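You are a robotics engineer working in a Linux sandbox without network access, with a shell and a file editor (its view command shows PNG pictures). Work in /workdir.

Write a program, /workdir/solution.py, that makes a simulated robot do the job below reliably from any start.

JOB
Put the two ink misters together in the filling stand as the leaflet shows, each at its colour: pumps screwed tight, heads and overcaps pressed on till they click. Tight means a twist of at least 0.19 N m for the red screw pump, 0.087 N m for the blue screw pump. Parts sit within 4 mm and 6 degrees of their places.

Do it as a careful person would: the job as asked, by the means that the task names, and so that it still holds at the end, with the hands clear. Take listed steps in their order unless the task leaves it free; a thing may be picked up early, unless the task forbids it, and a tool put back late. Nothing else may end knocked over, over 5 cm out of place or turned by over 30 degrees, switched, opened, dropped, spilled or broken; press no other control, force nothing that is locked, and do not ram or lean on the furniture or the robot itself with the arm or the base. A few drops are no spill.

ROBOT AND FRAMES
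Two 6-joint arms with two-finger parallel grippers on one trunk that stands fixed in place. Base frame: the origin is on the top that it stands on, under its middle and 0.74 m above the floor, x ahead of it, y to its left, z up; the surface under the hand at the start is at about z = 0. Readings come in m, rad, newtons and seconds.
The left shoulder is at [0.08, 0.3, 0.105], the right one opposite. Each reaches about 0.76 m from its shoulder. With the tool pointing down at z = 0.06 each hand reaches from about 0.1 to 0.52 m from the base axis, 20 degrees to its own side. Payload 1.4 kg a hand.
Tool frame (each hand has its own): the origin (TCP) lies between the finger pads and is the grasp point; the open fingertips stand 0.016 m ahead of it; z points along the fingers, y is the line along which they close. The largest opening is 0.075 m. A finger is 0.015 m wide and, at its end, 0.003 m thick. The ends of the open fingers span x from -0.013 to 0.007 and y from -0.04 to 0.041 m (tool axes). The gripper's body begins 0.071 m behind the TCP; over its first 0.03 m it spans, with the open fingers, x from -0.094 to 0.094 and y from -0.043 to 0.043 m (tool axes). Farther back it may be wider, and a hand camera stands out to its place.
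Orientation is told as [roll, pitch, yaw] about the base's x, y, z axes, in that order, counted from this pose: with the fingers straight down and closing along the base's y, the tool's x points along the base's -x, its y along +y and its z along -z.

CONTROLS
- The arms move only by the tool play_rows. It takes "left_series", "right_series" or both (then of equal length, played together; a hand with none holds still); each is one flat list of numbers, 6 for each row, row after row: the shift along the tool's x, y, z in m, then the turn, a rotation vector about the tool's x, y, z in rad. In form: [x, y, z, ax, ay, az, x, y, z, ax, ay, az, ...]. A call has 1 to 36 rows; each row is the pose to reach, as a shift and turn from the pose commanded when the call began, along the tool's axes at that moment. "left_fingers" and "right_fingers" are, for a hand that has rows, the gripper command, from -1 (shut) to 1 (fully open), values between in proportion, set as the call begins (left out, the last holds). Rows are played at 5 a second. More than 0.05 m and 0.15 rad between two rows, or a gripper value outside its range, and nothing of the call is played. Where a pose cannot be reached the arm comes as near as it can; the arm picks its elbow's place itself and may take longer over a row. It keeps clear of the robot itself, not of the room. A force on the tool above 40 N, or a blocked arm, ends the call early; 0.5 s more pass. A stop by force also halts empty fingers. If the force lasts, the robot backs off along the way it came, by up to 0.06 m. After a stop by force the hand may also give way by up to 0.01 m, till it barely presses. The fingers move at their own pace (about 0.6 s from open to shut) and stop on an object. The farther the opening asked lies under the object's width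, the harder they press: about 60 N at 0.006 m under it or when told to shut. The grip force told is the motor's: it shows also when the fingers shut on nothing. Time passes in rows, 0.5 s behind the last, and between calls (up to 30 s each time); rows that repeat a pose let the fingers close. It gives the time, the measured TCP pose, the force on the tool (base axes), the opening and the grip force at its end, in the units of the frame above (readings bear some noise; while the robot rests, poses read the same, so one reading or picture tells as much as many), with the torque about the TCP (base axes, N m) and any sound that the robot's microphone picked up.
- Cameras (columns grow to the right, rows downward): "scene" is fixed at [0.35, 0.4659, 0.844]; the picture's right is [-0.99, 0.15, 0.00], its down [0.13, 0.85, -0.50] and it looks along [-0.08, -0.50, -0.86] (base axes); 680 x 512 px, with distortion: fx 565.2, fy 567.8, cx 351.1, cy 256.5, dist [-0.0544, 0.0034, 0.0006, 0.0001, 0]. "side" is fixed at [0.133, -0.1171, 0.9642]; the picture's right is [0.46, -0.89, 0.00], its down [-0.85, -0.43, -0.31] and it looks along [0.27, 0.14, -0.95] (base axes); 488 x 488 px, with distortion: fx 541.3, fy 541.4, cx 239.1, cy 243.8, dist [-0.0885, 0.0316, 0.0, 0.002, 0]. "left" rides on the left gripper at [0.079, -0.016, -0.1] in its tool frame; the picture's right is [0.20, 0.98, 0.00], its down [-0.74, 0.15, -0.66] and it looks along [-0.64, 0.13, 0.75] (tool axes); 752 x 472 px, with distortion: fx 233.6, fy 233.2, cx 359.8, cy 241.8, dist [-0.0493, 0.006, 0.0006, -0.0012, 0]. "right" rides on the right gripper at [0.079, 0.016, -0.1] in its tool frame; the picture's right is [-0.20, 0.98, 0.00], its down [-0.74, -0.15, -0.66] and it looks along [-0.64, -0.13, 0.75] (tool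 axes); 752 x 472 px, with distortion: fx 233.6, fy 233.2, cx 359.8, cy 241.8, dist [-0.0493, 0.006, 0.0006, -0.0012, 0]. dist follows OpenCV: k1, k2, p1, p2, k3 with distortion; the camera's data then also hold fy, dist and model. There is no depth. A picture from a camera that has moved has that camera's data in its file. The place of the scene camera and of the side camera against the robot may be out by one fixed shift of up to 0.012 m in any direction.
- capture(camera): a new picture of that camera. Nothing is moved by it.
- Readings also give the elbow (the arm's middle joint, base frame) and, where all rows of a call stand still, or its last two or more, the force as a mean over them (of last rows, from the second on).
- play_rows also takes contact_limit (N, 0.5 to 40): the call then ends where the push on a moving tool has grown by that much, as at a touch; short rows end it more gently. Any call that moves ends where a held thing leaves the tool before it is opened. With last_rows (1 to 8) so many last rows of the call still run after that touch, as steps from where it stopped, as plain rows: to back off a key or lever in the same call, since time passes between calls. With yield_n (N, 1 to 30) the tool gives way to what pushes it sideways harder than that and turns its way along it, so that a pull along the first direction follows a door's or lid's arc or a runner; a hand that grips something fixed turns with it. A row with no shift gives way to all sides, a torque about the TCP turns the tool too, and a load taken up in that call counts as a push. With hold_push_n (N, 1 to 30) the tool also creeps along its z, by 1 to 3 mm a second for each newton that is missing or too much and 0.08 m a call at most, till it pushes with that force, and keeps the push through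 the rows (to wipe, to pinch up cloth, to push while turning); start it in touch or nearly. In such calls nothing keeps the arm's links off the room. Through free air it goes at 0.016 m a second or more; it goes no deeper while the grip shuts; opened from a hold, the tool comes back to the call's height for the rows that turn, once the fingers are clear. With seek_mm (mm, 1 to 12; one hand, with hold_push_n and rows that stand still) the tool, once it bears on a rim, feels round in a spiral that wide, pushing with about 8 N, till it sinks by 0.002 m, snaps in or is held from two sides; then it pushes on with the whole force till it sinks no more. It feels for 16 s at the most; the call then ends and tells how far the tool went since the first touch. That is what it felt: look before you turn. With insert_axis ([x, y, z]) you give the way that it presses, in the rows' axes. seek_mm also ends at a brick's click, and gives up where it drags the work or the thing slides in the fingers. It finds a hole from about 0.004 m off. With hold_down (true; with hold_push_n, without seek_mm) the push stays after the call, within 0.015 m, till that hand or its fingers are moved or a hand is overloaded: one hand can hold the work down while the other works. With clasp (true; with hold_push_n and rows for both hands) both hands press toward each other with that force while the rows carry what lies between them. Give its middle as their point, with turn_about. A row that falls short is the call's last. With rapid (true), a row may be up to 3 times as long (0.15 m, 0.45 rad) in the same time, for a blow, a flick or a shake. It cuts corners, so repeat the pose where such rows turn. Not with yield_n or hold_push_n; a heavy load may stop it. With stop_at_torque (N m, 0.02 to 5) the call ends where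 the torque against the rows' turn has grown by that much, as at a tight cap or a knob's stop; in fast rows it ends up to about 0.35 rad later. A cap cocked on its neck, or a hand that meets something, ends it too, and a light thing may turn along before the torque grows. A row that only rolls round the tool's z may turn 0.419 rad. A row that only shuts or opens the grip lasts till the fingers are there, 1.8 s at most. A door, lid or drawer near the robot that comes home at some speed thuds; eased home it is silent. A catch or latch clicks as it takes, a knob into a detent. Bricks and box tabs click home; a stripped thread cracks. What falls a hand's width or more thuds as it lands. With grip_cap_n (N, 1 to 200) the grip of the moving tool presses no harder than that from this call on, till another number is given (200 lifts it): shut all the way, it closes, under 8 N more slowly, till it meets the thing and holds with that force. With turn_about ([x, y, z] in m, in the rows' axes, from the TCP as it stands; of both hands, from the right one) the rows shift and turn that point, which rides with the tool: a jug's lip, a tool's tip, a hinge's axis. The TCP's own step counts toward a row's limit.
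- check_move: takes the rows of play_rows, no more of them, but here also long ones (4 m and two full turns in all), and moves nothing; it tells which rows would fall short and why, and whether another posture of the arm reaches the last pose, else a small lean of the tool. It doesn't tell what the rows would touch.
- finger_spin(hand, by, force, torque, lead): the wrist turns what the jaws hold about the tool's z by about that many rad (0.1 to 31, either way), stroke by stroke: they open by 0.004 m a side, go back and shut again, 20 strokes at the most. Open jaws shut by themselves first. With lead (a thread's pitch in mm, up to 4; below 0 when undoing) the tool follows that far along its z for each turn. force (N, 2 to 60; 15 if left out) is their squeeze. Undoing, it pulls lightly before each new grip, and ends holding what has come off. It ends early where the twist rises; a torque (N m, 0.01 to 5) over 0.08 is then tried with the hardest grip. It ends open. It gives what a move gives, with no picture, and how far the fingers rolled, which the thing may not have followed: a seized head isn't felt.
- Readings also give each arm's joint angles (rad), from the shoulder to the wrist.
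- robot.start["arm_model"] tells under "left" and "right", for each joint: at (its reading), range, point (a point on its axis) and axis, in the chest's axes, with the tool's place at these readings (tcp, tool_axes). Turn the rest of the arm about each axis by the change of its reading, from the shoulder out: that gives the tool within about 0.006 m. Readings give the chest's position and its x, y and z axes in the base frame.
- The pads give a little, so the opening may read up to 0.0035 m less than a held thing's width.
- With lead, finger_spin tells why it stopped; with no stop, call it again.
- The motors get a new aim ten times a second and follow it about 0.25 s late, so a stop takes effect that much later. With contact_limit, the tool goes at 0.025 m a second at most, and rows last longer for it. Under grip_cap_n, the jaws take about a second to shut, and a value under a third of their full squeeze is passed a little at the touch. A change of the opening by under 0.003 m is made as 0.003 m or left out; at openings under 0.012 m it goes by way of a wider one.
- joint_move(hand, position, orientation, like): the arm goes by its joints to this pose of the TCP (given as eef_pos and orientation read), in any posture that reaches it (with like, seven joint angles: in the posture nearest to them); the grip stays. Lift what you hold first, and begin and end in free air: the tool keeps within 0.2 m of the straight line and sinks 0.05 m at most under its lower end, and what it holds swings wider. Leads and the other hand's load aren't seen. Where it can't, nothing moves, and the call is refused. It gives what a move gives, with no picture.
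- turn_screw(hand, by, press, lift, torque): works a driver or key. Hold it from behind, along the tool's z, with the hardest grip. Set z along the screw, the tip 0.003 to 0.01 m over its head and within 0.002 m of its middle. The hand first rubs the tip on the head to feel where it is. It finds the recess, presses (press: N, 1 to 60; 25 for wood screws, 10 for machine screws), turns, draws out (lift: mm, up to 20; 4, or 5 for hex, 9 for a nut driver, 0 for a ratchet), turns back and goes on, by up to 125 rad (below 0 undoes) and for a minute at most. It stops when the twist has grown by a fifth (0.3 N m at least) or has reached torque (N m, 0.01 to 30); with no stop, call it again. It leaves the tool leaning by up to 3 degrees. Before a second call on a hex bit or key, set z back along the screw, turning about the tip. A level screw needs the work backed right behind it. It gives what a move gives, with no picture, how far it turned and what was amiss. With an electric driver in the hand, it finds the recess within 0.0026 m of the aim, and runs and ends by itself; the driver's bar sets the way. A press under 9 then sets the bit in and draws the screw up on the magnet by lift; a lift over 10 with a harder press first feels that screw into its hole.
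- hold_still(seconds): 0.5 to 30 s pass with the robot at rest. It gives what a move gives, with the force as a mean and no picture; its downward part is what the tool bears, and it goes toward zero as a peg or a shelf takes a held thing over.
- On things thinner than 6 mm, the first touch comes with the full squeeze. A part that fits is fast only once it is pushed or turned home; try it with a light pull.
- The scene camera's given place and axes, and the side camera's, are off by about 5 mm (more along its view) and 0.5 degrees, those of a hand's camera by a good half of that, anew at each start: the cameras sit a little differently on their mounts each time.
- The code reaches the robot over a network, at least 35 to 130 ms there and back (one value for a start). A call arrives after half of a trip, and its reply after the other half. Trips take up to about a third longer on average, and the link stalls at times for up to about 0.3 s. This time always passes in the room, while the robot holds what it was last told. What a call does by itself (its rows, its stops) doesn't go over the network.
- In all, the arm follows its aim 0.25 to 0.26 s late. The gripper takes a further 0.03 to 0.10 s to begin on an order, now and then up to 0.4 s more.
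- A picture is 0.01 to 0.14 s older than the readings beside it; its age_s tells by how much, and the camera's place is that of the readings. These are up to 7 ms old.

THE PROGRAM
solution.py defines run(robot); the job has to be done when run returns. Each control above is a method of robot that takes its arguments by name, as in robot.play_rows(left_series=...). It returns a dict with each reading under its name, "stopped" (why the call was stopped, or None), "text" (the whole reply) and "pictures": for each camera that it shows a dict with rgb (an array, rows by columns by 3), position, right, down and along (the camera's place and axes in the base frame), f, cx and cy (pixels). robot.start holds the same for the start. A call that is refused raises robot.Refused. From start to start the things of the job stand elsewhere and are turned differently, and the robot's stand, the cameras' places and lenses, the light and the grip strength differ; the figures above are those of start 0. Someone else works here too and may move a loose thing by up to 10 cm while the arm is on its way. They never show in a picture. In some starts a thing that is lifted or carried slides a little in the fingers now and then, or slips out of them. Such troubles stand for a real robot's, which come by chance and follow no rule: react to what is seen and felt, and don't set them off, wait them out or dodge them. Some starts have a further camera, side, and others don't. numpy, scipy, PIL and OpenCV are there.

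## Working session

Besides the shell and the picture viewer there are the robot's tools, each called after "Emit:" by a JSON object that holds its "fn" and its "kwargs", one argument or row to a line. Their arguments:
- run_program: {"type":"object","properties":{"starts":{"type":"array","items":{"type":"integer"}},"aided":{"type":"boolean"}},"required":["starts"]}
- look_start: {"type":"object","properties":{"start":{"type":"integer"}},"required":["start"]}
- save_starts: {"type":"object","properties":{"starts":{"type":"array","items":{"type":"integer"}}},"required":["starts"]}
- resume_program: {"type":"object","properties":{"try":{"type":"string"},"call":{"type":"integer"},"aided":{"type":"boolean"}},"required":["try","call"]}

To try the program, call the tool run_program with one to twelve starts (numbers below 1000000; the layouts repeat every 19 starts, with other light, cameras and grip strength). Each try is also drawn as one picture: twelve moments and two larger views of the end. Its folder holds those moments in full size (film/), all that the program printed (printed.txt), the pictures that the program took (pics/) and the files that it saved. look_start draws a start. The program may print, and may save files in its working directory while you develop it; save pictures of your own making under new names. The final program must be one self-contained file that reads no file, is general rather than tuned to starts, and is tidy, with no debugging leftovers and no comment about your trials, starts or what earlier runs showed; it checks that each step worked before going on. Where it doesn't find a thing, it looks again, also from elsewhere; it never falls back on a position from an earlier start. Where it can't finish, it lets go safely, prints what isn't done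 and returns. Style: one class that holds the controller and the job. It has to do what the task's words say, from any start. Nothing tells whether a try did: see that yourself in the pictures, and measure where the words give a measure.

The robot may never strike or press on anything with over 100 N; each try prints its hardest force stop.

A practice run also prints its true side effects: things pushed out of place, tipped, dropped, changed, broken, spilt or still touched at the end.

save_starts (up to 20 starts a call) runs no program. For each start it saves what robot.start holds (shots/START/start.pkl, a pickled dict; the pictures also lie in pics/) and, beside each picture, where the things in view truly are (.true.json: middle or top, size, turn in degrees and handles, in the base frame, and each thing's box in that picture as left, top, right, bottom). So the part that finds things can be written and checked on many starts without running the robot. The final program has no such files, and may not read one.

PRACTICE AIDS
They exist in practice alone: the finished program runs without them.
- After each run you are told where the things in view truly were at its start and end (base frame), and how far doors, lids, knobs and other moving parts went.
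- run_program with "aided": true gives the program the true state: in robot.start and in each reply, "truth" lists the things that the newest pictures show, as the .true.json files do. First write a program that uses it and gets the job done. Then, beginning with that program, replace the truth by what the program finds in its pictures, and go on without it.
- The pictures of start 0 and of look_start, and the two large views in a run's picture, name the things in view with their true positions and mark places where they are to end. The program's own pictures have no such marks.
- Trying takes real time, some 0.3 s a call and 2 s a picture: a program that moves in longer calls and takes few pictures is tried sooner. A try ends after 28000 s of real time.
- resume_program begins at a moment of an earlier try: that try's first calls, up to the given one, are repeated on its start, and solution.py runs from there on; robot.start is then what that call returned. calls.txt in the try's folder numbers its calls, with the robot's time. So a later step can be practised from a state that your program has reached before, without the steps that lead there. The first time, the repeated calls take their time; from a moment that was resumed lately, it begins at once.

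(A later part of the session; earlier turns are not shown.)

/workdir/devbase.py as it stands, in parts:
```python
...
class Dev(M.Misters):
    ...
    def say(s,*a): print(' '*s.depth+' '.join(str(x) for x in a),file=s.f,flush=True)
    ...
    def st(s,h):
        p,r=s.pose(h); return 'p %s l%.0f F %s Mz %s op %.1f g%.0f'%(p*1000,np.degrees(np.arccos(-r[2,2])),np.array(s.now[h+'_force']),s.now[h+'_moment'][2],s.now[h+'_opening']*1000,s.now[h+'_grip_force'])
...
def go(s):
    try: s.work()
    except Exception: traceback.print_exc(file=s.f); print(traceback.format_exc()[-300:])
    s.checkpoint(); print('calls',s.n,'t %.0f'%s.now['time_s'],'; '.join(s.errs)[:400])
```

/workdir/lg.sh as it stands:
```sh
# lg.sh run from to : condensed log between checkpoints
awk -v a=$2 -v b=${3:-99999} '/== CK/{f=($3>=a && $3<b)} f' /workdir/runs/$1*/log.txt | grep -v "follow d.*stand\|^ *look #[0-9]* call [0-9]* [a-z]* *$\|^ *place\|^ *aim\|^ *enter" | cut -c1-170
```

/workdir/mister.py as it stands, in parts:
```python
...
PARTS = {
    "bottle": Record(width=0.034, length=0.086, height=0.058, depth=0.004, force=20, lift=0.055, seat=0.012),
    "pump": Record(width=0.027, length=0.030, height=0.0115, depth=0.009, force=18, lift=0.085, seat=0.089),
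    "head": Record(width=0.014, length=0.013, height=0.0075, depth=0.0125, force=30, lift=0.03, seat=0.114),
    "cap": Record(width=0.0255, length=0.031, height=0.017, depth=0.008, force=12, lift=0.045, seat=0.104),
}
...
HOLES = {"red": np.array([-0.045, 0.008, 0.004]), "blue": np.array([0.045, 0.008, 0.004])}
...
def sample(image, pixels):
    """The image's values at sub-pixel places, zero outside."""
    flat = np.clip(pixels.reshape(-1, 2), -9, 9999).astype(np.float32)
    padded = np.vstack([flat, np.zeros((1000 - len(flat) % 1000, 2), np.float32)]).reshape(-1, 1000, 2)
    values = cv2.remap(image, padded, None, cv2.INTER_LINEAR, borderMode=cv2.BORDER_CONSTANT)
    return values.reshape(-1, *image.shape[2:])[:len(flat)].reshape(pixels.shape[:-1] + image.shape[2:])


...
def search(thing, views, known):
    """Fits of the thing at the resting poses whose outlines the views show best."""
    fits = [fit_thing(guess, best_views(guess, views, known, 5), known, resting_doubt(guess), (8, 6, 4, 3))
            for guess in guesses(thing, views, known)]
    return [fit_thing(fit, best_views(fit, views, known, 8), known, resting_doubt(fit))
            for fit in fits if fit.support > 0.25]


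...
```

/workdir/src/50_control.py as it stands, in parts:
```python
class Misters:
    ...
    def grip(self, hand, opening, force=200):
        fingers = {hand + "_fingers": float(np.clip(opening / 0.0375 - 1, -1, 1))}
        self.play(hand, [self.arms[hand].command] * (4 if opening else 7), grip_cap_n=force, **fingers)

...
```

```bash
cd /workdir && cat src/20_view.py; cat ov.sh; cat dv.py
```

```text
# ---------------------------------------------------------------- pictures

def make_view(picture):
    lens = np.array([[picture["f"], 0, picture["cx"]], [0, picture.get("fy", picture["f"]), picture["cy"]], [0, 0, 1.0]])
    rgb = np.ascontiguousarray(picture["rgb"])
    return Record(rgb=rgb, smooth=blur(rgb, 0.7), t=np.array(picture["position"], float),
                  r=nearest_rotation(np.array([picture["right"], picture["down"], picture["along"]]).T),
                  lens=lens, dist=np.array(picture.get("dist", np.zeros(5)), float))


def to_pixels(view, c):
    z = np.maximum(c[..., 2], 1e-3)
    x, y = c[..., 0] / z, c[..., 1] / z
    k1, k2, p1, p2, k3 = view.dist
    s = np.minimum(x * x + y * y, 4.5)
    gain = 1 + s * (k1 + s * (k2 + s * k3))
    u = x * gain + 2 * p1 * x * y + p2 * (s + 2 * np.minimum(x * x, 4.5))
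    v = y * gain + 2 * p2 * x * y + p1 * (s + 2 * np.minimum(y * y, 4.5))
    return np.stack([view.lens[0, 0] * u + view.lens[0, 2], view.lens[1, 1] * v + view.lens[1, 2]], -1)


def project(view, points):
    return to_pixels(view, (points - view.t) @ view.r)


def rays(view, pixels):
    """Directions of the lines of sight through pixels."""
    pixels = np.asarray(pixels, float).reshape(-1, 1, 2)
    if not len(pixels):
        return np.zeros((0, 3))
    xy = cv2.undistortPointsIter(pixels, view.lens, view.dist, None, None, (3, 30, 1e-6))[:, 0]
    return unit(np.c_[xy, np.ones(len(xy))]) @ view.r.T


def at_height(view, directions, z):
    return view.t + directions * ((z - view.t[2]) / np.minimum(directions[:, 2], -1e-3))[:, None]


def sample(image, pixels):
    """The image's values at sub-pixel places, zero outside."""
    flat = np.clip(pixels.reshape(-1, 2), -9, 9999).astype(np.float32)
    padded = np.vstack([flat, np.zeros((1000 - len(flat) % 1000, 2), np.float32)]).reshape(-1, 1000, 2)
    values = cv2.remap(image, padded, None, cv2.INTER_LINEAR, borderMode=cv2.BORDER_CONSTANT)
    return values.reshape(-1, *image.shape[2:])[:len(flat)].reshape(pixels.shape[:-1] + image.shape[2:])


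def blur(image, sigma):
    return cv2.GaussianBlur(image, (0, 0), sigma)


def grow(mask, pixels):
    return cv2.dilate(mask.astype(np.uint8), np.ones((2 * pixels + 1,) * 2, np.uint8)) > 0


# ---------------------------------------------------------------- the board's grid as a gauge

def grid_lines(view):
    """The strength of thin bright lines on plain grey ground, and where that ground is."""
    rgb = view.rgb.astype(np.float32)
    tone = np.log(blur(rgb, 1.5) + 4)
    grey = np.log(rgb @ np.float32([0.3, 0.5, 0.2]) + 4)
    smooth = blur(grey, 1.5)
    plain = ((np.abs(tone[..., 0] - tone[..., 1] + 0.03) < 0.16) & (np.abs(tone[..., 2] - tone[..., 1] + 0.04) < 0.2)
             & (tone[..., 1] > 3.3) & (np.hypot(cv2.Sobel(smooth, -1, 1, 0), cv2.Sobel(smooth, -1, 0, 1)) < 0.24))
    plain = (~grow(~plain, 4)).astype(np.float32)
    plain[:3], plain[-3:], plain[:, :3], plain[:, -3:] = 0, 0, 0, 0
    return (blur(grey, 0.8) - blur(grey, 2.5)) * plain, plain


def search_grid(view, lines, plain, span, yaw_span):
    """Turns and lifts the view till the lines it sees are evenly spaced, then shifts it onto the nearest ones."""
    noise = np.sqrt(blur(lines ** 2, 15) / np.maximum(blur(plain, 15), 0.05))
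    directions = rays(view, np.argwhere((lines > 1.6 * noise) & (plain > 0))[:, ::-1])
    directions = directions[np.linalg.norm(at_height(view, directions, MAT_Z) - view.t, axis=1) < 0.4]
    if len(directions) < 200:
        return 0.0
    directions = directions[::len(directions) // 2000 + 1].astype(np.float32)

    def waves(tries):
        d = (about(2, tries[:, 2]) @ turn(tries[:, :3] * [1, 1, 0])).astype(np.float32) @ directions.T
        scale = ((MAT_Z - view.t[2]) * (1 + tries[:, 3]) * 2 * np.pi / GRID).astype(np.float32)
        phase = d[:, :2] / np.minimum(d[:, 2:], -1e-3) * scale[:, None, None]
        return np.cos(phase).mean(2) + 1j * np.sin(phase).mean(2)

    def best_of(tries):
        found = np.concatenate([waves(tries[i:i + 200]) for i in range(0, len(tries), 200)])
        k = np.sqrt(np.abs(found)).sum(1).argmax()
        return tries[k], found[k]

    tilts, yaws = (np.arange(-np.ceil(s / 0.025), np.ceil(s / 0.025) + 1) * 0.025 for s in (span, yaw_span))
    best, wave = best_of(np.array(np.meshgrid(tilts, tilts, yaws, [-0.04, 0, 0.04])).reshape(4, -1).T)
    for step in (0.012, 0.012, 0.006, 0.006, 0.003):
        best, wave = best_of(best + np.array(np.meshgrid(*[[-step, 0, step]] * 4)).reshape(4, -1).T)
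    view.r = about(2, best[2]) @ turn(best[:3] * [1, 1, 0]) @ view.r
    view.t = view.t + np.r_[wrap(-np.angle(wave) * GRID / 2 / np.pi - view.t[:2], GRID), (view.t[2] - MAT_Z) * best[3]]
    return np.abs(wave).min() * np.sqrt(len(directions))


def fit_grid(view, lines, plain, spread):
    """Refines the view's pose on the grid's lines. Returns the information matrix, or None if too few are seen."""
    nodes = np.array(np.meshgrid(np.arange(-19, 20), np.arange(-19, 20), [0])).reshape(3, -1).T
    nodes = (nodes + np.round(view.t / GRID) * [1, 1, 0]) * GRID + MAT_Z * UP
    ways = np.repeat(np.eye(3)[:2], len(nodes), 0)
    middles = np.vstack([nodes, nodes]) + ways * GRID / 2
    seen = ((sample(plain, project(view, middles)) > 0.5) & ((middles - view.t) @ view.r[:, 2] > 0.03)
            & (np.linalg.norm(middles - view.t, axis=1) < 0.45))
    middles, ways = middles[seen], ways[seen]
    if len(middles) < 12:
        return None
    t0, r0, stiffness = view.t, view.r, np.linalg.inv(spread)
    for reach in (5, 3, 2):
        along = project(view, middles[:, None] + ways[:, None] * np.linspace(-0.009, 0.009, 19)[:, None])
        length = np.linalg.norm(along[:, -1] - along[:, 0], axis=1)
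        normals = unit(along[:, -1] - along[:, 0])[:, ::-1] * [-1, 1]
        offsets = np.arange(-reach - 0.5, reach + 0.51, 0.5)
        probes = along[:, :, None] + normals[:, None, None] * offsets[:, None]
        profile = sample(lines, probes).mean(1)
        k = profile[:, 1:-1].argmax(1) + 1
        before, peak, after = (profile[np.arange(len(k)), k + i] for i in (-1, 0, 1))
        found = offsets[k] + np.clip((before - after) / np.minimum(before - 2 * peak + after, -1e-9), -2, 2) / 4
        target = (along[:, 9] * normals).sum(1) + found
        good = (peak > 0.003) & (peak >= before) & (peak >= after) & (length > 7)
        good &= sample(plain, probes).mean((1, 2)) > 0.7
        trust = good * np.clip(peak / 0.012, 0, 1) ** 2 * np.clip(length / 20, 0, 1) / 0.35 ** 2
        for _ in range(4):
            c = (middles - view.t) @ view.r
            pixels = to_pixels(view, c)
            miss = target - (pixels * normals).sum(1)
            slope = np.stack([((to_pixels(view, c + 1e-5 * e) - pixels) * normals).sum(1) / 1e-5
                              for e in np.eye(3)], 1) @ view.r.T
            j = np.c_[-slope, np.cross(slope, middles - view.t)]
            weights = trust / (1 + (4 * miss / reach) ** 2) ** 2
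            information = j.T @ (j * weights[:, None])
            drift = np.r_[view.t - t0, turn_of(view.r @ r0.T)]
            step = np.linalg.solve(information + stiffness, j.T @ (weights * miss) - stiffness @ drift)
            view.t, view.r = view.t + step[:3], turn(step[3:]) @ view.r
    if (good & (np.abs(miss) < 0.6)).sum() < max(12, 0.62 * good.sum()):
        view.t, view.r = t0, r0
        return None
    return information


def camera_pose(arm, shot):
    """Where a hand's camera truly is for the joint readings of a shot, and how that depends on the arm's errors."""
    e = arm.errors
    p, r, points, axes = true_chain(arm, shot.q, shot.play)
    t = p + apply(r, shot.mount_t + e[30:33])
    joints = jacobian(t, points, axes)
    j = np.zeros(np.shape(t)[:-1] + (6, 36))
    j[..., :6] = np.eye(6)
    j[..., :3, 3:6] = -np.cross(np.eye(3), (t - e[:3])[..., None, :])
    for k, factor in enumerate((np.ones(6), gravity_torques(arm, shot.q), shot.play, shot.q - arm.at)):
        j[..., 6 * k + 6:6 * k + 12] = joints * factor[..., None, :]
    j[..., :3, 30:33] = j[..., 3:, 33:] = r
    return t, r @ turn(e[33:]) @ shot.mount_r, j


def calibrate(arm, rounds=3):
    """Fits the arm's errors to all its shots. The frame of the job is that of the board's grid."""
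    shots = Record(**{key: np.array([vars(shot)[key] for shot in arm.shots]) for key in vars(arm.shots[0])})
    weights = np.linalg.inv(np.linalg.inv(shots.information + np.eye(6)) + POSE_NOISE)
    for _ in range(rounds):
        t, r, j = camera_pose(arm, shots)
        miss = np.c_[shots.t - t, turn_of(shots.r @ inverse(r))]
        trust = weights / (1 + (miss * apply(weights, miss)).sum(1) / 40)[:, None, None]
        arm.spread = np.linalg.inv((inverse(j) @ trust @ j).sum(0) + np.diag(ERROR_SPREAD ** -2))
        arm.errors = arm.errors + arm.spread @ (apply(inverse(j) @ trust, miss).sum(0)
                                                - (arm.errors - ERROR_MEAN) / ERROR_SPREAD ** 2)


def gauge(view, spread):
    """Sets the view's pose by the grid, given its covariance. Returns the information matrix, or None."""
    t, r, doubt = view.t, view.r, np.sqrt(np.diag(spread))
    lines, plain = grid_lines(view)
    information = fit_grid(view, lines, plain, spread) if doubt[:3].max() < 0.003 else None
    if information is None and search_grid(view, lines, plain, 2.5 * doubt[3:5].max(), min(2.5 * doubt[5], 0.78)) > 6:
        information = fit_grid(view, lines, plain, spread + 25 * POSE_NOISE)
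    if information is not None:
        miss = np.r_[view.t - t, turn_of(view.r @ r.T)]
        if miss @ np.linalg.solve(spread + np.linalg.inv(information + np.eye(6)), miss) < 40:
            return information
    view.t, view.r = t, r
    return None


for d in /workdir/runs/$1*; do echo "$(basename $d): $(grep "== CK\|^!!" $d/log.txt | sed 's/== CK \([0-9]*\) t=[0-9]* real [0-9]* \(.\)[a-z]* \(.\).*/\1\2\3/' | cut -c1-50 | tr '\n' ' ') [$(grep '== CK' $d/log.txt | tail -1 | cut -d' ' -f6)s]"; done
from devbase import *
import pv
from show import sheet,tag,bright
from pv import draw,crop,true_things
def V(run,k):
    d=load(f'/workdir/runs/{run}/ck/v{k}.pkl')
    for th in list(d['things'].values())+d['room']+d['view'].gripper:
        if len(th.pieces)==len(SHAPES[th.kind]): th.pieces=SHAPES[th.kind]
    return Record(**d)
def truth_of(d):
    T={t['name']:t for t in d.view.truth}
    return T
def TT(d,W):
    return true_things({t['name']:t for t in d.view.truth},W)
import re
def calls(run):
    return {int(m[2]):int(m[1]) for m in re.finditer(r'look #(\d+) call (\d+)',open(f'/workdir/runs/{run}/log.txt').read())}
def near(run,c):
    N=calls(run); return V(run,N[min(N,key=lambda k:(abs(k-c),k))])
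def posed(d,key):
    th=d.things[key]
    if d.held and d.held.thing is th: th=carried(carried and d.held,*d.view.tool)
    return th,[t for t in d.things.values() if t is not d.things[key] and t.t is not None]
```

```bash
cd /workdir && cat >> devbase.py <<'E'
import re,random
class Drop(Dev):
    """opens the fingers on the way, to practise what follows a slip"""
    def plan(s,n,kinds=None):
        seed=int(re.search(r'start(\d+)',os.getcwd())[1]); g=random.Random(seed)
        keys=g.sample([k for k in product(PARTS,HOLES) if not kinds or k[0] in kinds],n)
        s.drops={k:(g.choice(['lift','carry','carry']),g.uniform(0.1,1)) for k in keys}; s.phase=None; s.say('DROPS',s.drops)
    def pick(s,part):
        s.phase='lift'
        try: super().pick(part)
        finally: s.phase=None
    def carry(s,stance):
        s.phase='carry'
        try: super().carry(stance)
        finally: s.phase=None
    def play(s,hand,postures,**o):
        key=s.held and (s.held.thing.kind,s.held.thing.colour)
        if key and hand==s.held.hand and not o and key in s.drops and s.drops[key][0]==s.phase:
            ph,f=s.drops.pop(key); f=0.4+0.6*f if ph=='lift' else f
            super().play(hand,postures[:max(1,int(f*len(postures)))])
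            s.say('DROP',key,ph,'%.2f'%f,s.st(hand)); s.errs.append('DROP %s %s %s'%(key[1],key[0],ph)); s.patience+=1
            s.grip(hand,s.held.width+0.012); s.grip(hand,0,20); s.arms[hand].adrift=True
            raise RuntimeError('dropped')
        super().play(hand,postures,**o)
E
cat > drop.sh <<'E'
cat > /workdir/solution.py <<F
import sys; sys.path.insert(0,'/workdir')
from devbase import *
def run(robot):
    s=Drop(robot); s.plan(${1:-3}); s.patience=${2:-12}; go(s)
F
E
sh drop.sh 3 12
```

```text
(no output)
```

Emit:
{"fn": "run_program", "kwargs": {
  "starts": [19,20,21,22,23,24,25,26],
  "aided": true
}}

```text
start 19: the program ran to its end; ended at 1628 s after 634 calls; force stops 0; side effects: none; picture: runs/046_start19/film.png
truly, at the start (base frame, m): filling stand middle [0.315, 0.053, 0.023], turned -2.0 degrees; red spray bottle middle [0.323, -0.105, 0.051], turned 79.0 degrees; blue spray bottle middle [0.385, 0.134, 0.051], turned -104.0 degrees; red screw pump middle [0.425, -0.173, 0.066], turned -90.0 degrees; red spray head middle [0.349, -0.038, 0.015], turned -115.0 degrees; red overcap middle [0.366, 0.292, 0.021], turned -88.0 degrees; blue screw pump middle [0.425, -0.107, 0.066], turned -90.0 degrees; blue spray head middle [0.287, 0.266, 0.015], turned 109.0 degrees; blue overcap middle [0.473, -0.001, 0.021], turned 166.0 degrees; pump rack middle [0.425, -0.14, 0.045], turned -90.0 degrees; mister project board middle [0.355, 0.1, 0.004], turned -90.0 degrees; mister leaflet middle [0.629, 0.09, 0.133], turned -91.0 degrees; folded teal t-shirt middle [0.326, -0.704, 0.01], turned -91.0 degrees; folded teal t-shirt middle [0.321, -0.709, 0.03], turned -89.0 degrees
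truly, at the end (base frame, m): filling stand middle [0.315, 0.053, 0.023], turned -3.0 degrees; red spray bottle middle [0.271, 0.062, 0.055], turned -91.0 degrees; blue spray bottle middle [0.359, 0.059, 0.055], turned 82.0 degrees; red screw pump middle [0.271, 0.062, 0.072], turned 142.0 degrees; red spray head middle [0.271, 0.062, 0.121], turned 127.0 degrees; red overcap middle [0.271, 0.062, 0.12], turned 155.0 degrees; blue screw pump middle [0.359, 0.059, 0.072], turned 127.0 degrees; blue spray head middle [0.359, 0.059, 0.121], turned 32.0 degrees; blue overcap middle [0.359, 0.059, 0.12], turned -95.0 degrees; pump rack middle [0.425, -0.14, 0.045], turned -90.0 degrees; mister project board middle [0.355, 0.1, 0.004], turned -90.0 degrees; folded teal t-shirt middle [0.321, -0.709, 0.03], turned -89.0 degrees; folded teal t-shirt middle [0.326, -0.704, 0.01], turned -91.0 degrees
Both misters are put together.
calls 634 t 1628 DROP red bottle lift; 86:dropped; DROP red head carry; 380:dropped; DROP red cap carry; 466:dropped; 554:things have moved

start 20: the program ran to its end; ended at 1705 s after 672 calls; force stops 0; side effects: none; picture: runs/046_start20/film.png
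truly, at the start (base frame, m): filling stand middle [0.327, 0.037, 0.023], turned 106.0 degrees; red spray bottle middle [0.474, -0.098, 0.051], turned 9.0 degrees; blue spray bottle middle [0.459, 0.044, 0.051], turned -99.0 degrees; red screw pump middle [0.425, -0.223, 0.066], turned -90.0 degrees; red spray head middle [0.305, -0.118, 0.015], turned -69.0 degrees; red overcap middle [0.366, 0.247, 0.021], turned 118.0 degrees; blue screw pump middle [0.425, -0.157, 0.066], turned -90.0 degrees; blue spray head middle [0.38, 0.203, 0.015], turned 24.0 degrees; blue overcap middle [0.456, -0.041, 0.021], turned 136.0 degrees; pump rack middle [0.425, -0.19, 0.045], turned -90.0 degrees; mister project board middle [0.355, 0.05, 0.004], turned -90.0 degrees; mister leaflet middle [0.625, 0.05, 0.133], turned -90.0 degrees
truly, at the end (base frame, m): filling stand middle [0.327, 0.037, 0.023], turned 106.0 degrees; red spray bottle middle [0.332, -0.009, 0.055], turned -142.0 degrees; blue spray bottle middle [0.308, 0.078, 0.055], turned 91.0 degrees; red screw pump middle [0.332, -0.009, 0.072], turned -20.0 degrees; red spray head middle [0.332, -0.009, 0.121], turned -127.0 degrees; red overcap middle [0.332, -0.009, 0.12], turned 173.0 degrees; blue screw pump middle [0.308, 0.078, 0.072], turned 140.0 degrees; blue spray head middle [0.308, 0.078, 0.121], turned 21.0 degrees; blue overcap middle [0.308, 0.078, 0.12], turned 66.0 degrees; pump rack middle [0.425, -0.19, 0.045], turned -90.0 degrees; mister project board middle [0.355, 0.05, 0.004], turned -90.0 degrees; folded teal t-shirt middle [0.321, -0.759, 0.03], turned -89.0 degrees; folded teal t-shirt middle [0.326, -0.754, 0.01], turned -91.0 degrees
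Both misters are put together.
calls 672 t 1705 DROP red pump carry; 114:dropped; 239:the red pump isn't seen on its place; DROP blue head carry; 506:dropped; 529:the blue head doesn't click; DROP blue cap lift; 618:dropped

start 21: the program ran to its end; ended at 1256 s after 484 calls; force stops 0; side effects: none; picture: runs/046_start21/film.png
truly, at the start (base frame, m): filling stand middle [0.291, 0.074, 0.023], turned 150.0 degrees; red spray bottle middle [0.455, 0.09, 0.051], turned -100.0 degrees; blue spray bottle middle [0.35, 0.264, 0.051], turned 82.0 degrees; red screw pump middle [0.425, -0.173, 0.066], turned -90.0 degrees; red spray head middle [0.282, -0.033, 0.015], turned -62.0 degrees; red overcap middle [0.367, 0.323, 0.021], turned 123.0 degrees; blue screw pump middle [0.425, -0.107, 0.066], turned -90.0 degrees; blue spray head middle [0.289, 0.206, 0.015], turned 41.0 degrees; blue overcap middle [0.455, 0.02, 0.024], turned -90.0 degrees; pump rack middle [0.425, -0.14, 0.045], turned -90.0 degrees; mister project board middle [0.355, 0.1, 0.004], turned -90.0 degrees; mister leaflet middle [0.625, 0.1, 0.133], turned -90.0 degrees; folded teal t-shirt middle [0.326, -0.704, 0.01], turned -91.0 degrees; folded teal t-shirt middle [0.321, -0.709, 0.03], turned -89.0 degrees
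truly, at the end (base frame, m): filling stand middle [0.291, 0.074, 0.023], turned 150.0 degrees; red spray bottle middle [0.328, 0.045, 0.055], turned 68.0 degrees; blue spray bottle middle [0.247, 0.089, 0.055], turned -119.0 degrees; red screw pump middle [0.328, 0.045, 0.072], turned -158.0 degrees; red spray head middle [0.328, 0.045, 0.121], turned -70.0 degrees; red overcap middle [0.328, 0.045, 0.12], turned 94.0 degrees; blue screw pump middle [0.247, 0.089, 0.072], turned 137.0 degrees; blue spray head middle [0.247, 0.089, 0.121], turned 33.0 degrees; blue overcap middle [0.247, 0.089, 0.12], turned -90.0 degrees; pump rack middle [0.425, -0.14, 0.045], turned -90.0 degrees; mister project board middle [0.355, 0.1, 0.004], turned -90.0 degrees; folded teal t-shirt middle [0.321, -0.709, 0.03], turned -89.0 degrees; folded teal t-shirt middle [0.326, -0.704, 0.01], turned -91.0 degrees; mister leaflet middle [0.625, 0.1, 0.133], turned -90.0 degrees
Both misters are put together.
calls 484 t 1256 DROP red pump carry; 114:dropped; DROP blue pump carry; 255:dropped; DROP blue head carry; 365:dropped

start 22: the program ran to its end; ended at 1632 s after 597 calls; force stops 0; side effects: none; picture: runs/046_start22/film.png
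truly, at the start (base frame, m): filling stand middle [0.295, -0.027, 0.023], turned 88.0 degrees; red spray bottle middle [0.452, 0.161, 0.051], turned -93.0 degrees; blue spray bottle middle [0.393, 0.195, 0.051], turned 165.0 degrees; red screw pump middle [0.425, -0.273, 0.066], turned -90.0 degrees; red spray head middle [0.294, -0.166, 0.015], turned -176.0 degrees; red overcap middle [0.335, 0.2, 0.024], turned -90.0 degrees; blue screw pump middle [0.425, -0.207, 0.066], turned -90.0 degrees; blue spray head middle [0.33, 0.112, 0.015], turned -114.0 degrees; blue overcap middle [0.397, -0.045, 0.021], turned 1.0 degrees; pump rack middle [0.425, -0.24, 0.045], turned -90.0 degrees; mister project board middle [0.355, 0.0, 0.004], turned -90.0 degrees; mister leaflet middle [0.625, 0.0, 0.133], turned -90.0 degrees
truly, at the end (base frame, m): filling stand middle [0.295, -0.027, 0.023], turned 88.0 degrees; red spray bottle middle [0.286, -0.073, 0.055], turned 43.0 degrees; blue spray bottle middle [0.29, 0.018, 0.055], turned 15.0 degrees; red screw pump middle [0.286, -0.073, 0.072], turned 146.0 degrees; red spray head middle [0.286, -0.073, 0.121], turned -159.0 degrees; red overcap middle [0.286, -0.073, 0.12], turned -69.0 degrees; blue screw pump middle [0.29, 0.018, 0.072], turned 156.0 degrees; blue spray head middle [0.29, 0.018, 0.121], turned -157.0 degrees; blue overcap middle [0.29, 0.018, 0.12], turned -141.0 degrees; pump rack middle [0.425, -0.24, 0.045], turned -90.0 degrees; mister project board middle [0.355, 0.0, 0.004], turned -90.0 degrees
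Both misters are put together.
calls 597 t 1632 DROP red bottle carry; 57:dropped; 147:the left arm has no free way; DROP blue bottle lift; 188:dropped; DROP red pump carry; 242:dropped

start 23: the program ran to its end; ended at 1402 s after 548 calls; force stops 0; side effects: none; picture: runs/046_start23/film.png
truly, at the start (base frame, m): filling stand middle [0.275, 0.1, 0.023], turned -90.0 degrees; red spray bottle middle [0.401, 0.299, 0.051], turned -66.0 degrees; blue spray bottle middle [0.333, 0.106, 0.051], turned 1.0 degrees; red screw pump middle [0.375, -0.173, 0.066], turned -90.0 degrees; red spray head middle [0.258, -0.068, 0.015], turned 2.0 degrees; red overcap middle [0.331, 0.306, 0.021], turned -93.0 degrees; blue screw pump middle [0.375, -0.107, 0.066], turned -90.0 degrees; blue spray head middle [0.283, 0.248, 0.015], turned -70.0 degrees; blue overcap middle [0.367, 0.0, 0.021], turned -53.0 degrees; pump rack middle [0.375, -0.14, 0.045], turned -90.0 degrees; mister project board middle [0.305, 0.1, 0.004], turned -90.0 degrees; mister leaflet middle [0.575, 0.1, 0.133], turned -90.0 degrees; folded teal t-shirt middle [0.276, -0.704, 0.01], turned -91.0 degrees; folded teal t-shirt middle [0.271, -0.709, 0.03], turned -89.0 degrees
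truly, at the end (base frame, m): filling stand middle [0.275, 0.1, 0.023], turned -90.0 degrees; red spray bottle middle [0.285, 0.145, 0.055], turned 124.0 degrees; blue spray bottle middle [0.282, 0.055, 0.055], turned 168.0 degrees; red screw pump middle [0.285, 0.145, 0.072], turned 142.0 degrees; red spray head middle [0.285, 0.145, 0.121], turned 24.0 degrees; red overcap middle [0.285, 0.145, 0.12], turned -119.0 degrees; blue screw pump middle [0.282, 0.055, 0.072], turned 129.0 degrees; blue overcap middle [0.282, 0.055, 0.12], turned -76.0 degrees; pump rack middle [0.375, -0.14, 0.045], turned -90.0 degrees; mister project board middle [0.305, 0.1, 0.004], turned -90.0 degrees; folded teal t-shirt middle [0.271, -0.709, 0.03], turned -89.0 degrees; folded teal t-shirt middle [0.276, -0.704, 0.01], turned -91.0 degrees; mister leaflet middle [0.575, 0.1, 0.133], turned -90.0 degrees
Both misters are put together.
calls 548 t 1402 DROP red bottle carry; 56:dropped; DROP red head lift; 321:dropped; DROP red cap carry; 406:dropped

start 24: the program ran to its end; ended at 1370 s after 541 calls; force stops 0; side effects: none; picture: runs/046_start24/film.png
truly, at the start (base frame, m): filling stand middle [0.327, 0.043, 0.023], turned 150.0 degrees; red spray bottle middle [0.308, 0.205, 0.051], turned -89.0 degrees; blue spray bottle middle [0.446, 0.169, 0.051], turned -132.0 degrees; red screw pump middle [0.41, -0.266, 0.066], turned -85.0 degrees; red spray head middle [0.374, -0.13, 0.015], turned -52.0 degrees; red overcap middle [0.355, 0.173, 0.021], turned -1.0 degrees; blue screw pump middle [0.413, -0.197, 0.066], turned -90.0 degrees; blue spray head middle [0.28, 0.157, 0.015], turned 14.0 degrees; blue overcap middle [0.405,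 -0.09, 0.021], turned 176.0 degrees; pump rack middle [0.413, -0.23, 0.045], turned -90.0 degrees; mister project board middle [0.343, 0.01, 0.004], turned -90.0 degrees; mister leaflet middle [0.628, 0.012, 0.133], turned -91.0 degrees
truly, at the end (base frame, m): filling stand middle [0.327, 0.043, 0.023], turned 150.0 degrees; red spray bottle middle [0.363, 0.012, 0.055], turned 87.0 degrees; blue spray bottle middle [0.285, 0.057, 0.055], turned 25.0 degrees; red screw pump middle [0.363, 0.012, 0.072], turned 155.0 degrees; red spray head middle [0.363, 0.012, 0.121], turned -13.0 degrees; red overcap middle [0.363, 0.012, 0.12], turned -16.0 degrees; blue screw pump middle [0.285, 0.057, 0.072], turned 138.0 degrees; blue spray head middle [0.285, 0.057, 0.121], turned -23.0 degrees; blue overcap middle [0.285, 0.057, 0.12], turned -179.0 degrees; pump rack middle [0.413, -0.231, 0.045], turned -90.0 degrees; mister project board middle [0.343, 0.01, 0.004], turned -90.0 degrees
Both misters are put together.
calls 541 t 1370 DROP red head carry; 318:dropped; DROP red cap lift; 407:dropped; DROP blue cap lift; 480:dropped

start 25: the program ran to its end; ended at 1732 s after 624 calls; force stops 0; side effects: none; picture: runs/046_start25/film.png
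truly, at the start (base frame, m): filling stand middle [0.325, 0.0, 0.023], turned -90.0 degrees; red spray bottle middle [0.46, 0.023, 0.051], turned -136.0 degrees; blue spray bottle middle [0.399, 0.195, 0.051], turned -1.0 degrees; red screw pump middle [0.425, -0.273, 0.066], turned -90.0 degrees; red spray head middle [0.301, -0.163, 0.015], turned -24.0 degrees; red overcap middle [0.319, 0.176, 0.021], turned -30.0 degrees; blue screw pump middle [0.425, -0.207, 0.066], turned -90.0 degrees; blue spray head middle [0.338, 0.115, 0.015], turned 17.0 degrees; blue overcap middle [0.389, -0.054, 0.021], turned 5.0 degrees; pump rack middle [0.425, -0.24, 0.045], turned -90.0 degrees; mister project board middle [0.355, 0.0, 0.004], turned -90.0 degrees; mister leaflet middle [0.629, 0.02, 0.133], turned -89.0 degrees
truly, at the end (base frame, m): filling stand middle [0.325, 0.0, 0.023], turned -90.0 degrees; red spray bottle middle [0.334, 0.045, 0.055], turned 65.0 degrees; blue spray bottle middle [0.332, -0.046, 0.055], turned 166.0 degrees; red screw pump middle [0.334, 0.045, 0.072], turned 161.0 degrees; red spray head middle [0.334, 0.045, 0.121], turned -62.0 degrees; red overcap middle [0.334, 0.045, 0.12], turned 86.0 degrees; blue screw pump middle [0.332, -0.046, 0.072], turned 127.0 degrees; blue spray head middle [0.332, -0.046, 0.121], turned 57.0 degrees; blue overcap middle [0.332, -0.046, 0.12], turned 64.0 degrees; pump rack middle [0.425, -0.24, 0.045], turned -90.0 degrees; mister project board middle [0.355, 0.0, 0.004], turned -90.0 degrees
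Both misters are put together.
calls 624 t 1732 DROP red bottle lift; 58:dropped; DROP red cap lift; 423:dropped; DROP blue cap carry; 516:dropped; 535:the blue cap isn't seen where it was

start 26: the program ran to its end; ended at 749 s after 314 calls; force stops 0; side effects: none; picture: runs/046_start26/film.png
truly, at the start (base frame, m): filling stand middle [0.282, 0.013, 0.023], turned 76.0 degrees; red spray bottle middle [0.383, 0.049, 0.051], turned 1.0 degrees; blue spray bottle middle [0.381, -0.02, 0.051], turned -155.0 degrees; red screw pump middle [0.425, -0.273, 0.066], turned -90.0 degrees; red spray head middle [0.281, -0.13, 0.015], turned -114.0 degrees; red overcap middle [0.285, 0.179, 0.021], turned -167.0 degrees; blue screw pump middle [0.425, -0.207, 0.066], turned -90.0 degrees; blue spray head middle [0.325, 0.13, 0.015], turned -90.0 degrees; blue overcap middle [0.481, -0.041, 0.021], turned 166.0 degrees; pump rack middle [0.425, -0.24, 0.045], turned -90.0 degrees; mister project board middle [0.355, 0.0, 0.004], turned -90.0 degrees; mister leaflet middle [0.625, 0.0, 0.133], turned -90.0 degrees
truly, at the end (base frame, m): filling stand middle [0.282, 0.013, 0.023], turned 76.0 degrees; red spray bottle middle [0.263, -0.03, 0.055], turned -154.0 degrees; blue spray bottle middle [0.287, 0.057, 0.055], turned -139.0 degrees; red screw pump middle [0.263, -0.03, 0.072], turned 148.0 degrees; red spray head middle [0.281, -0.131, 0.015], turned -114.0 degrees; red overcap middle [0.286, 0.176, 0.02], turned -77.0 degrees; blue screw pump middle [0.23, -0.09, 0.021], turned 89.0 degrees; blue spray head middle [0.325, 0.13, 0.015], turned -90.0 degrees; blue overcap middle [0.48, -0.044, 0.02], turned -104.0 degrees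; mister project board middle [0.355, 0.0, 0.004], turned -90.0 degrees; pump rack middle [0.425, -0.24, 0.045], turned -90.0 degrees; mister leaflet middle [0.625, 0.0, 0.133], turned -90.0 degrees
workdir/devbase.py", line 65, in advance
    except RuntimeError as e: s.say('!! ',e); s.errs.append('%d:%s'%(s.n,e)); assert len(s.errs)<s.patience,'patience'; raise
                                                                                     ^^^^^^^^^^^^^^^^^^^^^^
AssertionError: patience

calls 314 t 748 DROP blue bottle carry; 87:dropped; DROP blue pump carry; 284:dropped; 305:the blue pump isn't in the grip; 314:there is no room to get at the blue pump; 314:there is no room to get at the blue pump; 314:there is no room to get at the blue pump; 314:there is no room to get at the blue pump; 314:there is no room to get at the blue pump; 314:there is no room to get at the blue pump; 314:there is no
```

```bash
cd /workdir; sh ov.sh 046; sh lg.sh 046_start26 270 | head -90
```

```text
046_start19: 72rb !!  dropped 87rb 104rb 119rb 119bb 134bb 148bb 148rp 166rp 195rp 256bp 270bp 294bp 364rh 364rh 377rh !!  dropped 381rh 387rh 403rh 422rh 422bh 424bh 436bh 452bh 452rc 452rc 463rc !!  dropped 467rc 478rc 492rc 500rc 505rc 517rc 532rc 545bc 545bc !!  things have moved 557bc 571bc 580bc 585bc 597bc 616bc  [1929s]
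046_start20: 38rb 53rb 67rb 67bb 83bb 97bb 97rp 111rp !!  dropped 115rp 169rp 184rp 200rp 217rp !!  the red pump isn't seen on its place 239rp 361bp 373bp 395bp 455rh 455rh 469rh 489rh 489bh 492bh 503bh !!  dropped 507bh !!  the blue head doesn't click 529bh 544rc 546rc 557rc 581rc 597bc 602bc !!  dropped 619bc 624bc 638bc 657bc  [1920s]
046_start21: 38rb 51rb 64rb 64bb 77bb 94bb 94rp 111rp !!  dropped 115rp 137rp 173rp 240bp 252bp !!  dropped 256bp 321rh 321rh 332rh 347rh 347bh 349bh 362bh !!  dropped 366bh 371bh 383bh 397bh 397rc 399rc 410rc 427rc 441bc 441bc 453bc 470bc  [1532s]
046_start22: 38rb 54rb !!  dropped 58rb 78rb 94rb 112rb 132rb 141rb !!  the left arm has no free way 147rb 159rb 173rb 173bb !!  dropped 189bb 205bb 226bb 226rp 239rp !!  dropped 243rp 309bp 322bp 344bp 408rh 411rh 422rh 438rh 438bh 441bh 453bh 474bh 474rc 474rc 487rc 506rc 526bc 526bc 540bc 548bc 553bc 565bc 582bc  [1867s]
046_start23: 38rb 53rb !!  dropped 57rb 73rb 87rb 87bb 99bb 114bb 114rp 127rp 149rp 209bp 222bp 242bp 303rh 305rh !!  dropped 322rh 328rh 342rh 360rh 360bh 360bh 371bh 387bh 387rc 391rc 403rc !!  dropped 407rc 416rc 430rc 451rc 467bc 472bc 485bc 493bc 498bc 510bc 529bc  [1662s]
046_start24: 38rb 51rb 70rb 70bb 82bb 99bb 99rp 113rp 133rp 205bp 220bp 239bp 303rh 303rh 315rh !!  dropped 319rh 324rh 335rh 354rh 354bh 356bh 367bh 386bh 386rc 390rc !!  dropped 408rc 417rc 429rc 449rc 466bc 466bc !!  dropped 481bc 488bc 504bc 526bc  [1621s]
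046_start25: 38rb !!  dropped 59rb 80rb 95rb 95bb 108bb 127bb 127rp 140rp 160rp 234bp 247bp 271bp 338rh 340rh 352rh 372rh 372bh 372bh 384bh 403bh 403rc 409rc !!  dropped 424rc 432rc 444rc 471rc 489bc 497bc 513bc !!  dropped 517bc 524bc !!  the blue cap isn't seen where it was 538bc 543bc 555bc 564bc 570bc 581bc 608bc  [2066s]
046_start26: 38rb 52rb 69rb 69bb 84bb !!  dropped 88bb 109bb 128bb 128rp 143rp 199rp 266bp 281bp !!  dropped 285bp !!  the blue pump isn't in the grip 307bp !!  there is no room to get at the blue pump 314bp !!  there is no room to get at the blue pump 314bp !!  there is no room to get at the blue pump 314bp !!  there is no room to get at the blue pump 314bp !!  there is no room to get at the blue pump 314bp !!  there is no room to get at the blue pump 314bp !!  there is no room to get at the blue pump 314bp !!  there is no room to get at the blue pump 314bp !!  there is no room to get at the blue pump  [968s]
== CK 281 t=680 real 887 blue pump
put
  DROP ('pump', 'blue') carry 0.64 p [368.6 -54.2 199.6] l32 F [-1.6 -1.8 -2.7] Mz -0.03 op 26.0 g15
   [283 play_rows] None ['heard: thud']
  grip 283 right 0.039 p [368.2 -54.4 199.8] l32 F [-0.6 -0.5 -1.3] Mz -0.05 op 38.9 g0
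  grip 284 right 0 20 p [367.4 -53.1 200.2] l32 F [-0.8 -2.  -0.2] Mz -0.02 op 0.5 g0
!!  dropped
recover
 release
  grip 285 right 0.035 p [367.4 -53.  200.2] l32 F [-0.9 -0.8 -0.2] Mz 0.02 op 35.4 g0
== CK 285 t=689 real 896 blue pump
look_at [371.4 -50.3 190.4]
 fly 287 right . p [367.  -56.  244.3] l35 F [-0.4 -0.8 -2.3] Mz 0.01 op 35.4 g0
 look #81 call 288 right  ['blue pump']
look_at [280.6  56.1  91.3]
 fly 289 right . p [272.9  52.2 141.5] l32 F [1.3 2.5 0.7] Mz 0.04 op 35.4 g0
found blue pump [280.4  57.1  77.7] t0.1 TRUE [225.5 -73.5  21. ] t90 y89
pick blue_pump
 grip 291 left 0.043 p [253.7 361.9 167.4] l2 F [0.8 0.2 1.1] Mz 0.02 op 43.5 g0
 fly 292 right . p [ 261.1 -362.6  165.8] l5 F [1.6 0.3 0.2] Mz -0.02 op 35.4 g0
 fly 293 left . p [278.4  68.  184.5] l19 F [-1.   0.9 -1.5] Mz 0.0 op 43.5 g0
 follow d [-0.1  0.6 -0. ] sup 0.68 blue pump [280.3  57.6  77.7] t0.1 TRUE [225.5 -73.5  21. ] t90 y89
 glide 295 err [ 0.9 -0.3 -1.3] p [279.7  60.  130.5] l20 F [0.4 0.8 1.6] Mz 0.0 op 43.5 g0
 follow d [-0.3  0.3 -0. ] sup 0.65 blue pump [280.1  57.9  77.7] t0.1 TRUE [225.5 -73.5  21. ] t90 y89
 glide 298 err [ 0.2  1.5 -2.7] p [278.4  61.7  95.1] l19 F [ 1.2 -0.7  1.2] Mz -0.01 op 43.5 g0
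 follow d [0. 0. 0.] sup 0.54 0.54 blue pump [280.1  57.9  77.7] t0.1 TRUE [225.5 -73.5  21. ] t90 y89
 glide 300 err [1.4 0.6 4.3] p [279.7  61.  102.2] l21 F [ 0.3 -0.8  0.3] Mz 0.04 op 43.5 g0
 follow d [-0.5  0.6 -0. ] sup 0.59 0.60 blue pump [279.6  58.5  77.7] t0.1 TRUE [225.5 -73.5  21. ] t90 y89
 glide 302 err [-0.5  2.2 -2.5] p [277.9  63.7  95.2] l20 F [-0.3  0.   1.1] Mz 0.0 op 43.5 g0
 follow d [0. 0. 0.] sup 0.57 0.57 blue pump [279.6  58.5  77.7] t0.1 TRUE [225.5 -73.5  21. ] t90 y89
 grip 304 left 0 18 p [278.   63.   99.8] l20 F [-1.2  0.4  6.1] Mz 0.02 op 19.1 g14
!!  the blue pump isn't in the grip
recover
 release
  grip 306 left 0.043 p [277.1  63.7  95.3] l19 F [1.  0.1 1.7] Mz 0.04 op 43.0 g0
  glide 307 err [ 0.7  0.2 -0.5] p [277.8  63.9 182.2] l19 F [-1.2  1.5 -1.6] Mz -0.02 op 43.0 g0
== CK 307 t=732 real 946 blue pump
look_at [279.8  58.4  89.5]
 fly 308 left . p [279.9  66.  143.4] l33 F [ 0.7 -0.9  1.3] Mz 0.03 op 43.0 g0
 look #89 call 309 left  ['blue pump']
look_at [281.5  58.6  90.1]
 fly 310 left . p [274.4  57.7 146.1] l33 F [-0.3  1.7 -1.6] Mz -0.04 op 43.0 g0
look_at [281.5  57.3  89.4]
 fly 312 left . p [258.  359.1 168.9] l2 F [ 1.5 -0.1  0.7] Mz 0.02 op 43.0 g0
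 fly 313 right . p [278.3  41.4 142.9] l33 F [-1.2 -2.3 -1.4] Mz 0.0 op 35.4 g0
found blue pump [488.9 -45.6  20.5] t89.6 TRUE [225.5 -73.5  21. ] t90 y89
pick blue_pump
 nudge blue_pump
!!  there is no room to get at the blue pump
recover
== CK 314 t=748 real 966 blue pump
pick blue_pump
 nudge blue_pump
!!  there is no room to get at the blue pump
recover
== CK 314 t=748 real 966 blue pump
pick blue_pump
 nudge blue_pump
!!  there is no room to get at the blue pump
recover
== CK 314 t=748 real 966 blue pump
pick blue_pump
 nudge blue_pump
!!  there is no room to get at the blue pump
recover
== CK 314 t=748 real 967 blue pump
pick blue_pump
 nudge blue_pump
!!  there is no room to get at the blue pump
recover
== CK 314 t=748 real 967 blue pump
pick blue_pump
 nudge blue_pump
!!  there is no room to get at the blue pump
recover
== CK 314 t=748 real 967 blue pump
pick blue_pump
 nudge blue_pump
!!  there is no room to get at the blue pump
recover
== CK 314 t=748 real 968 blue pump
pick blue_pump
 nudge blue_pump
!!  there is no room to get at the blue pump
recover
== CK 314 t=748 real 968 blue pump
pick blue_pump
 nudge blue_pump
!!  there is no room to get at the blue pump
Traceback (most recent call last):
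```

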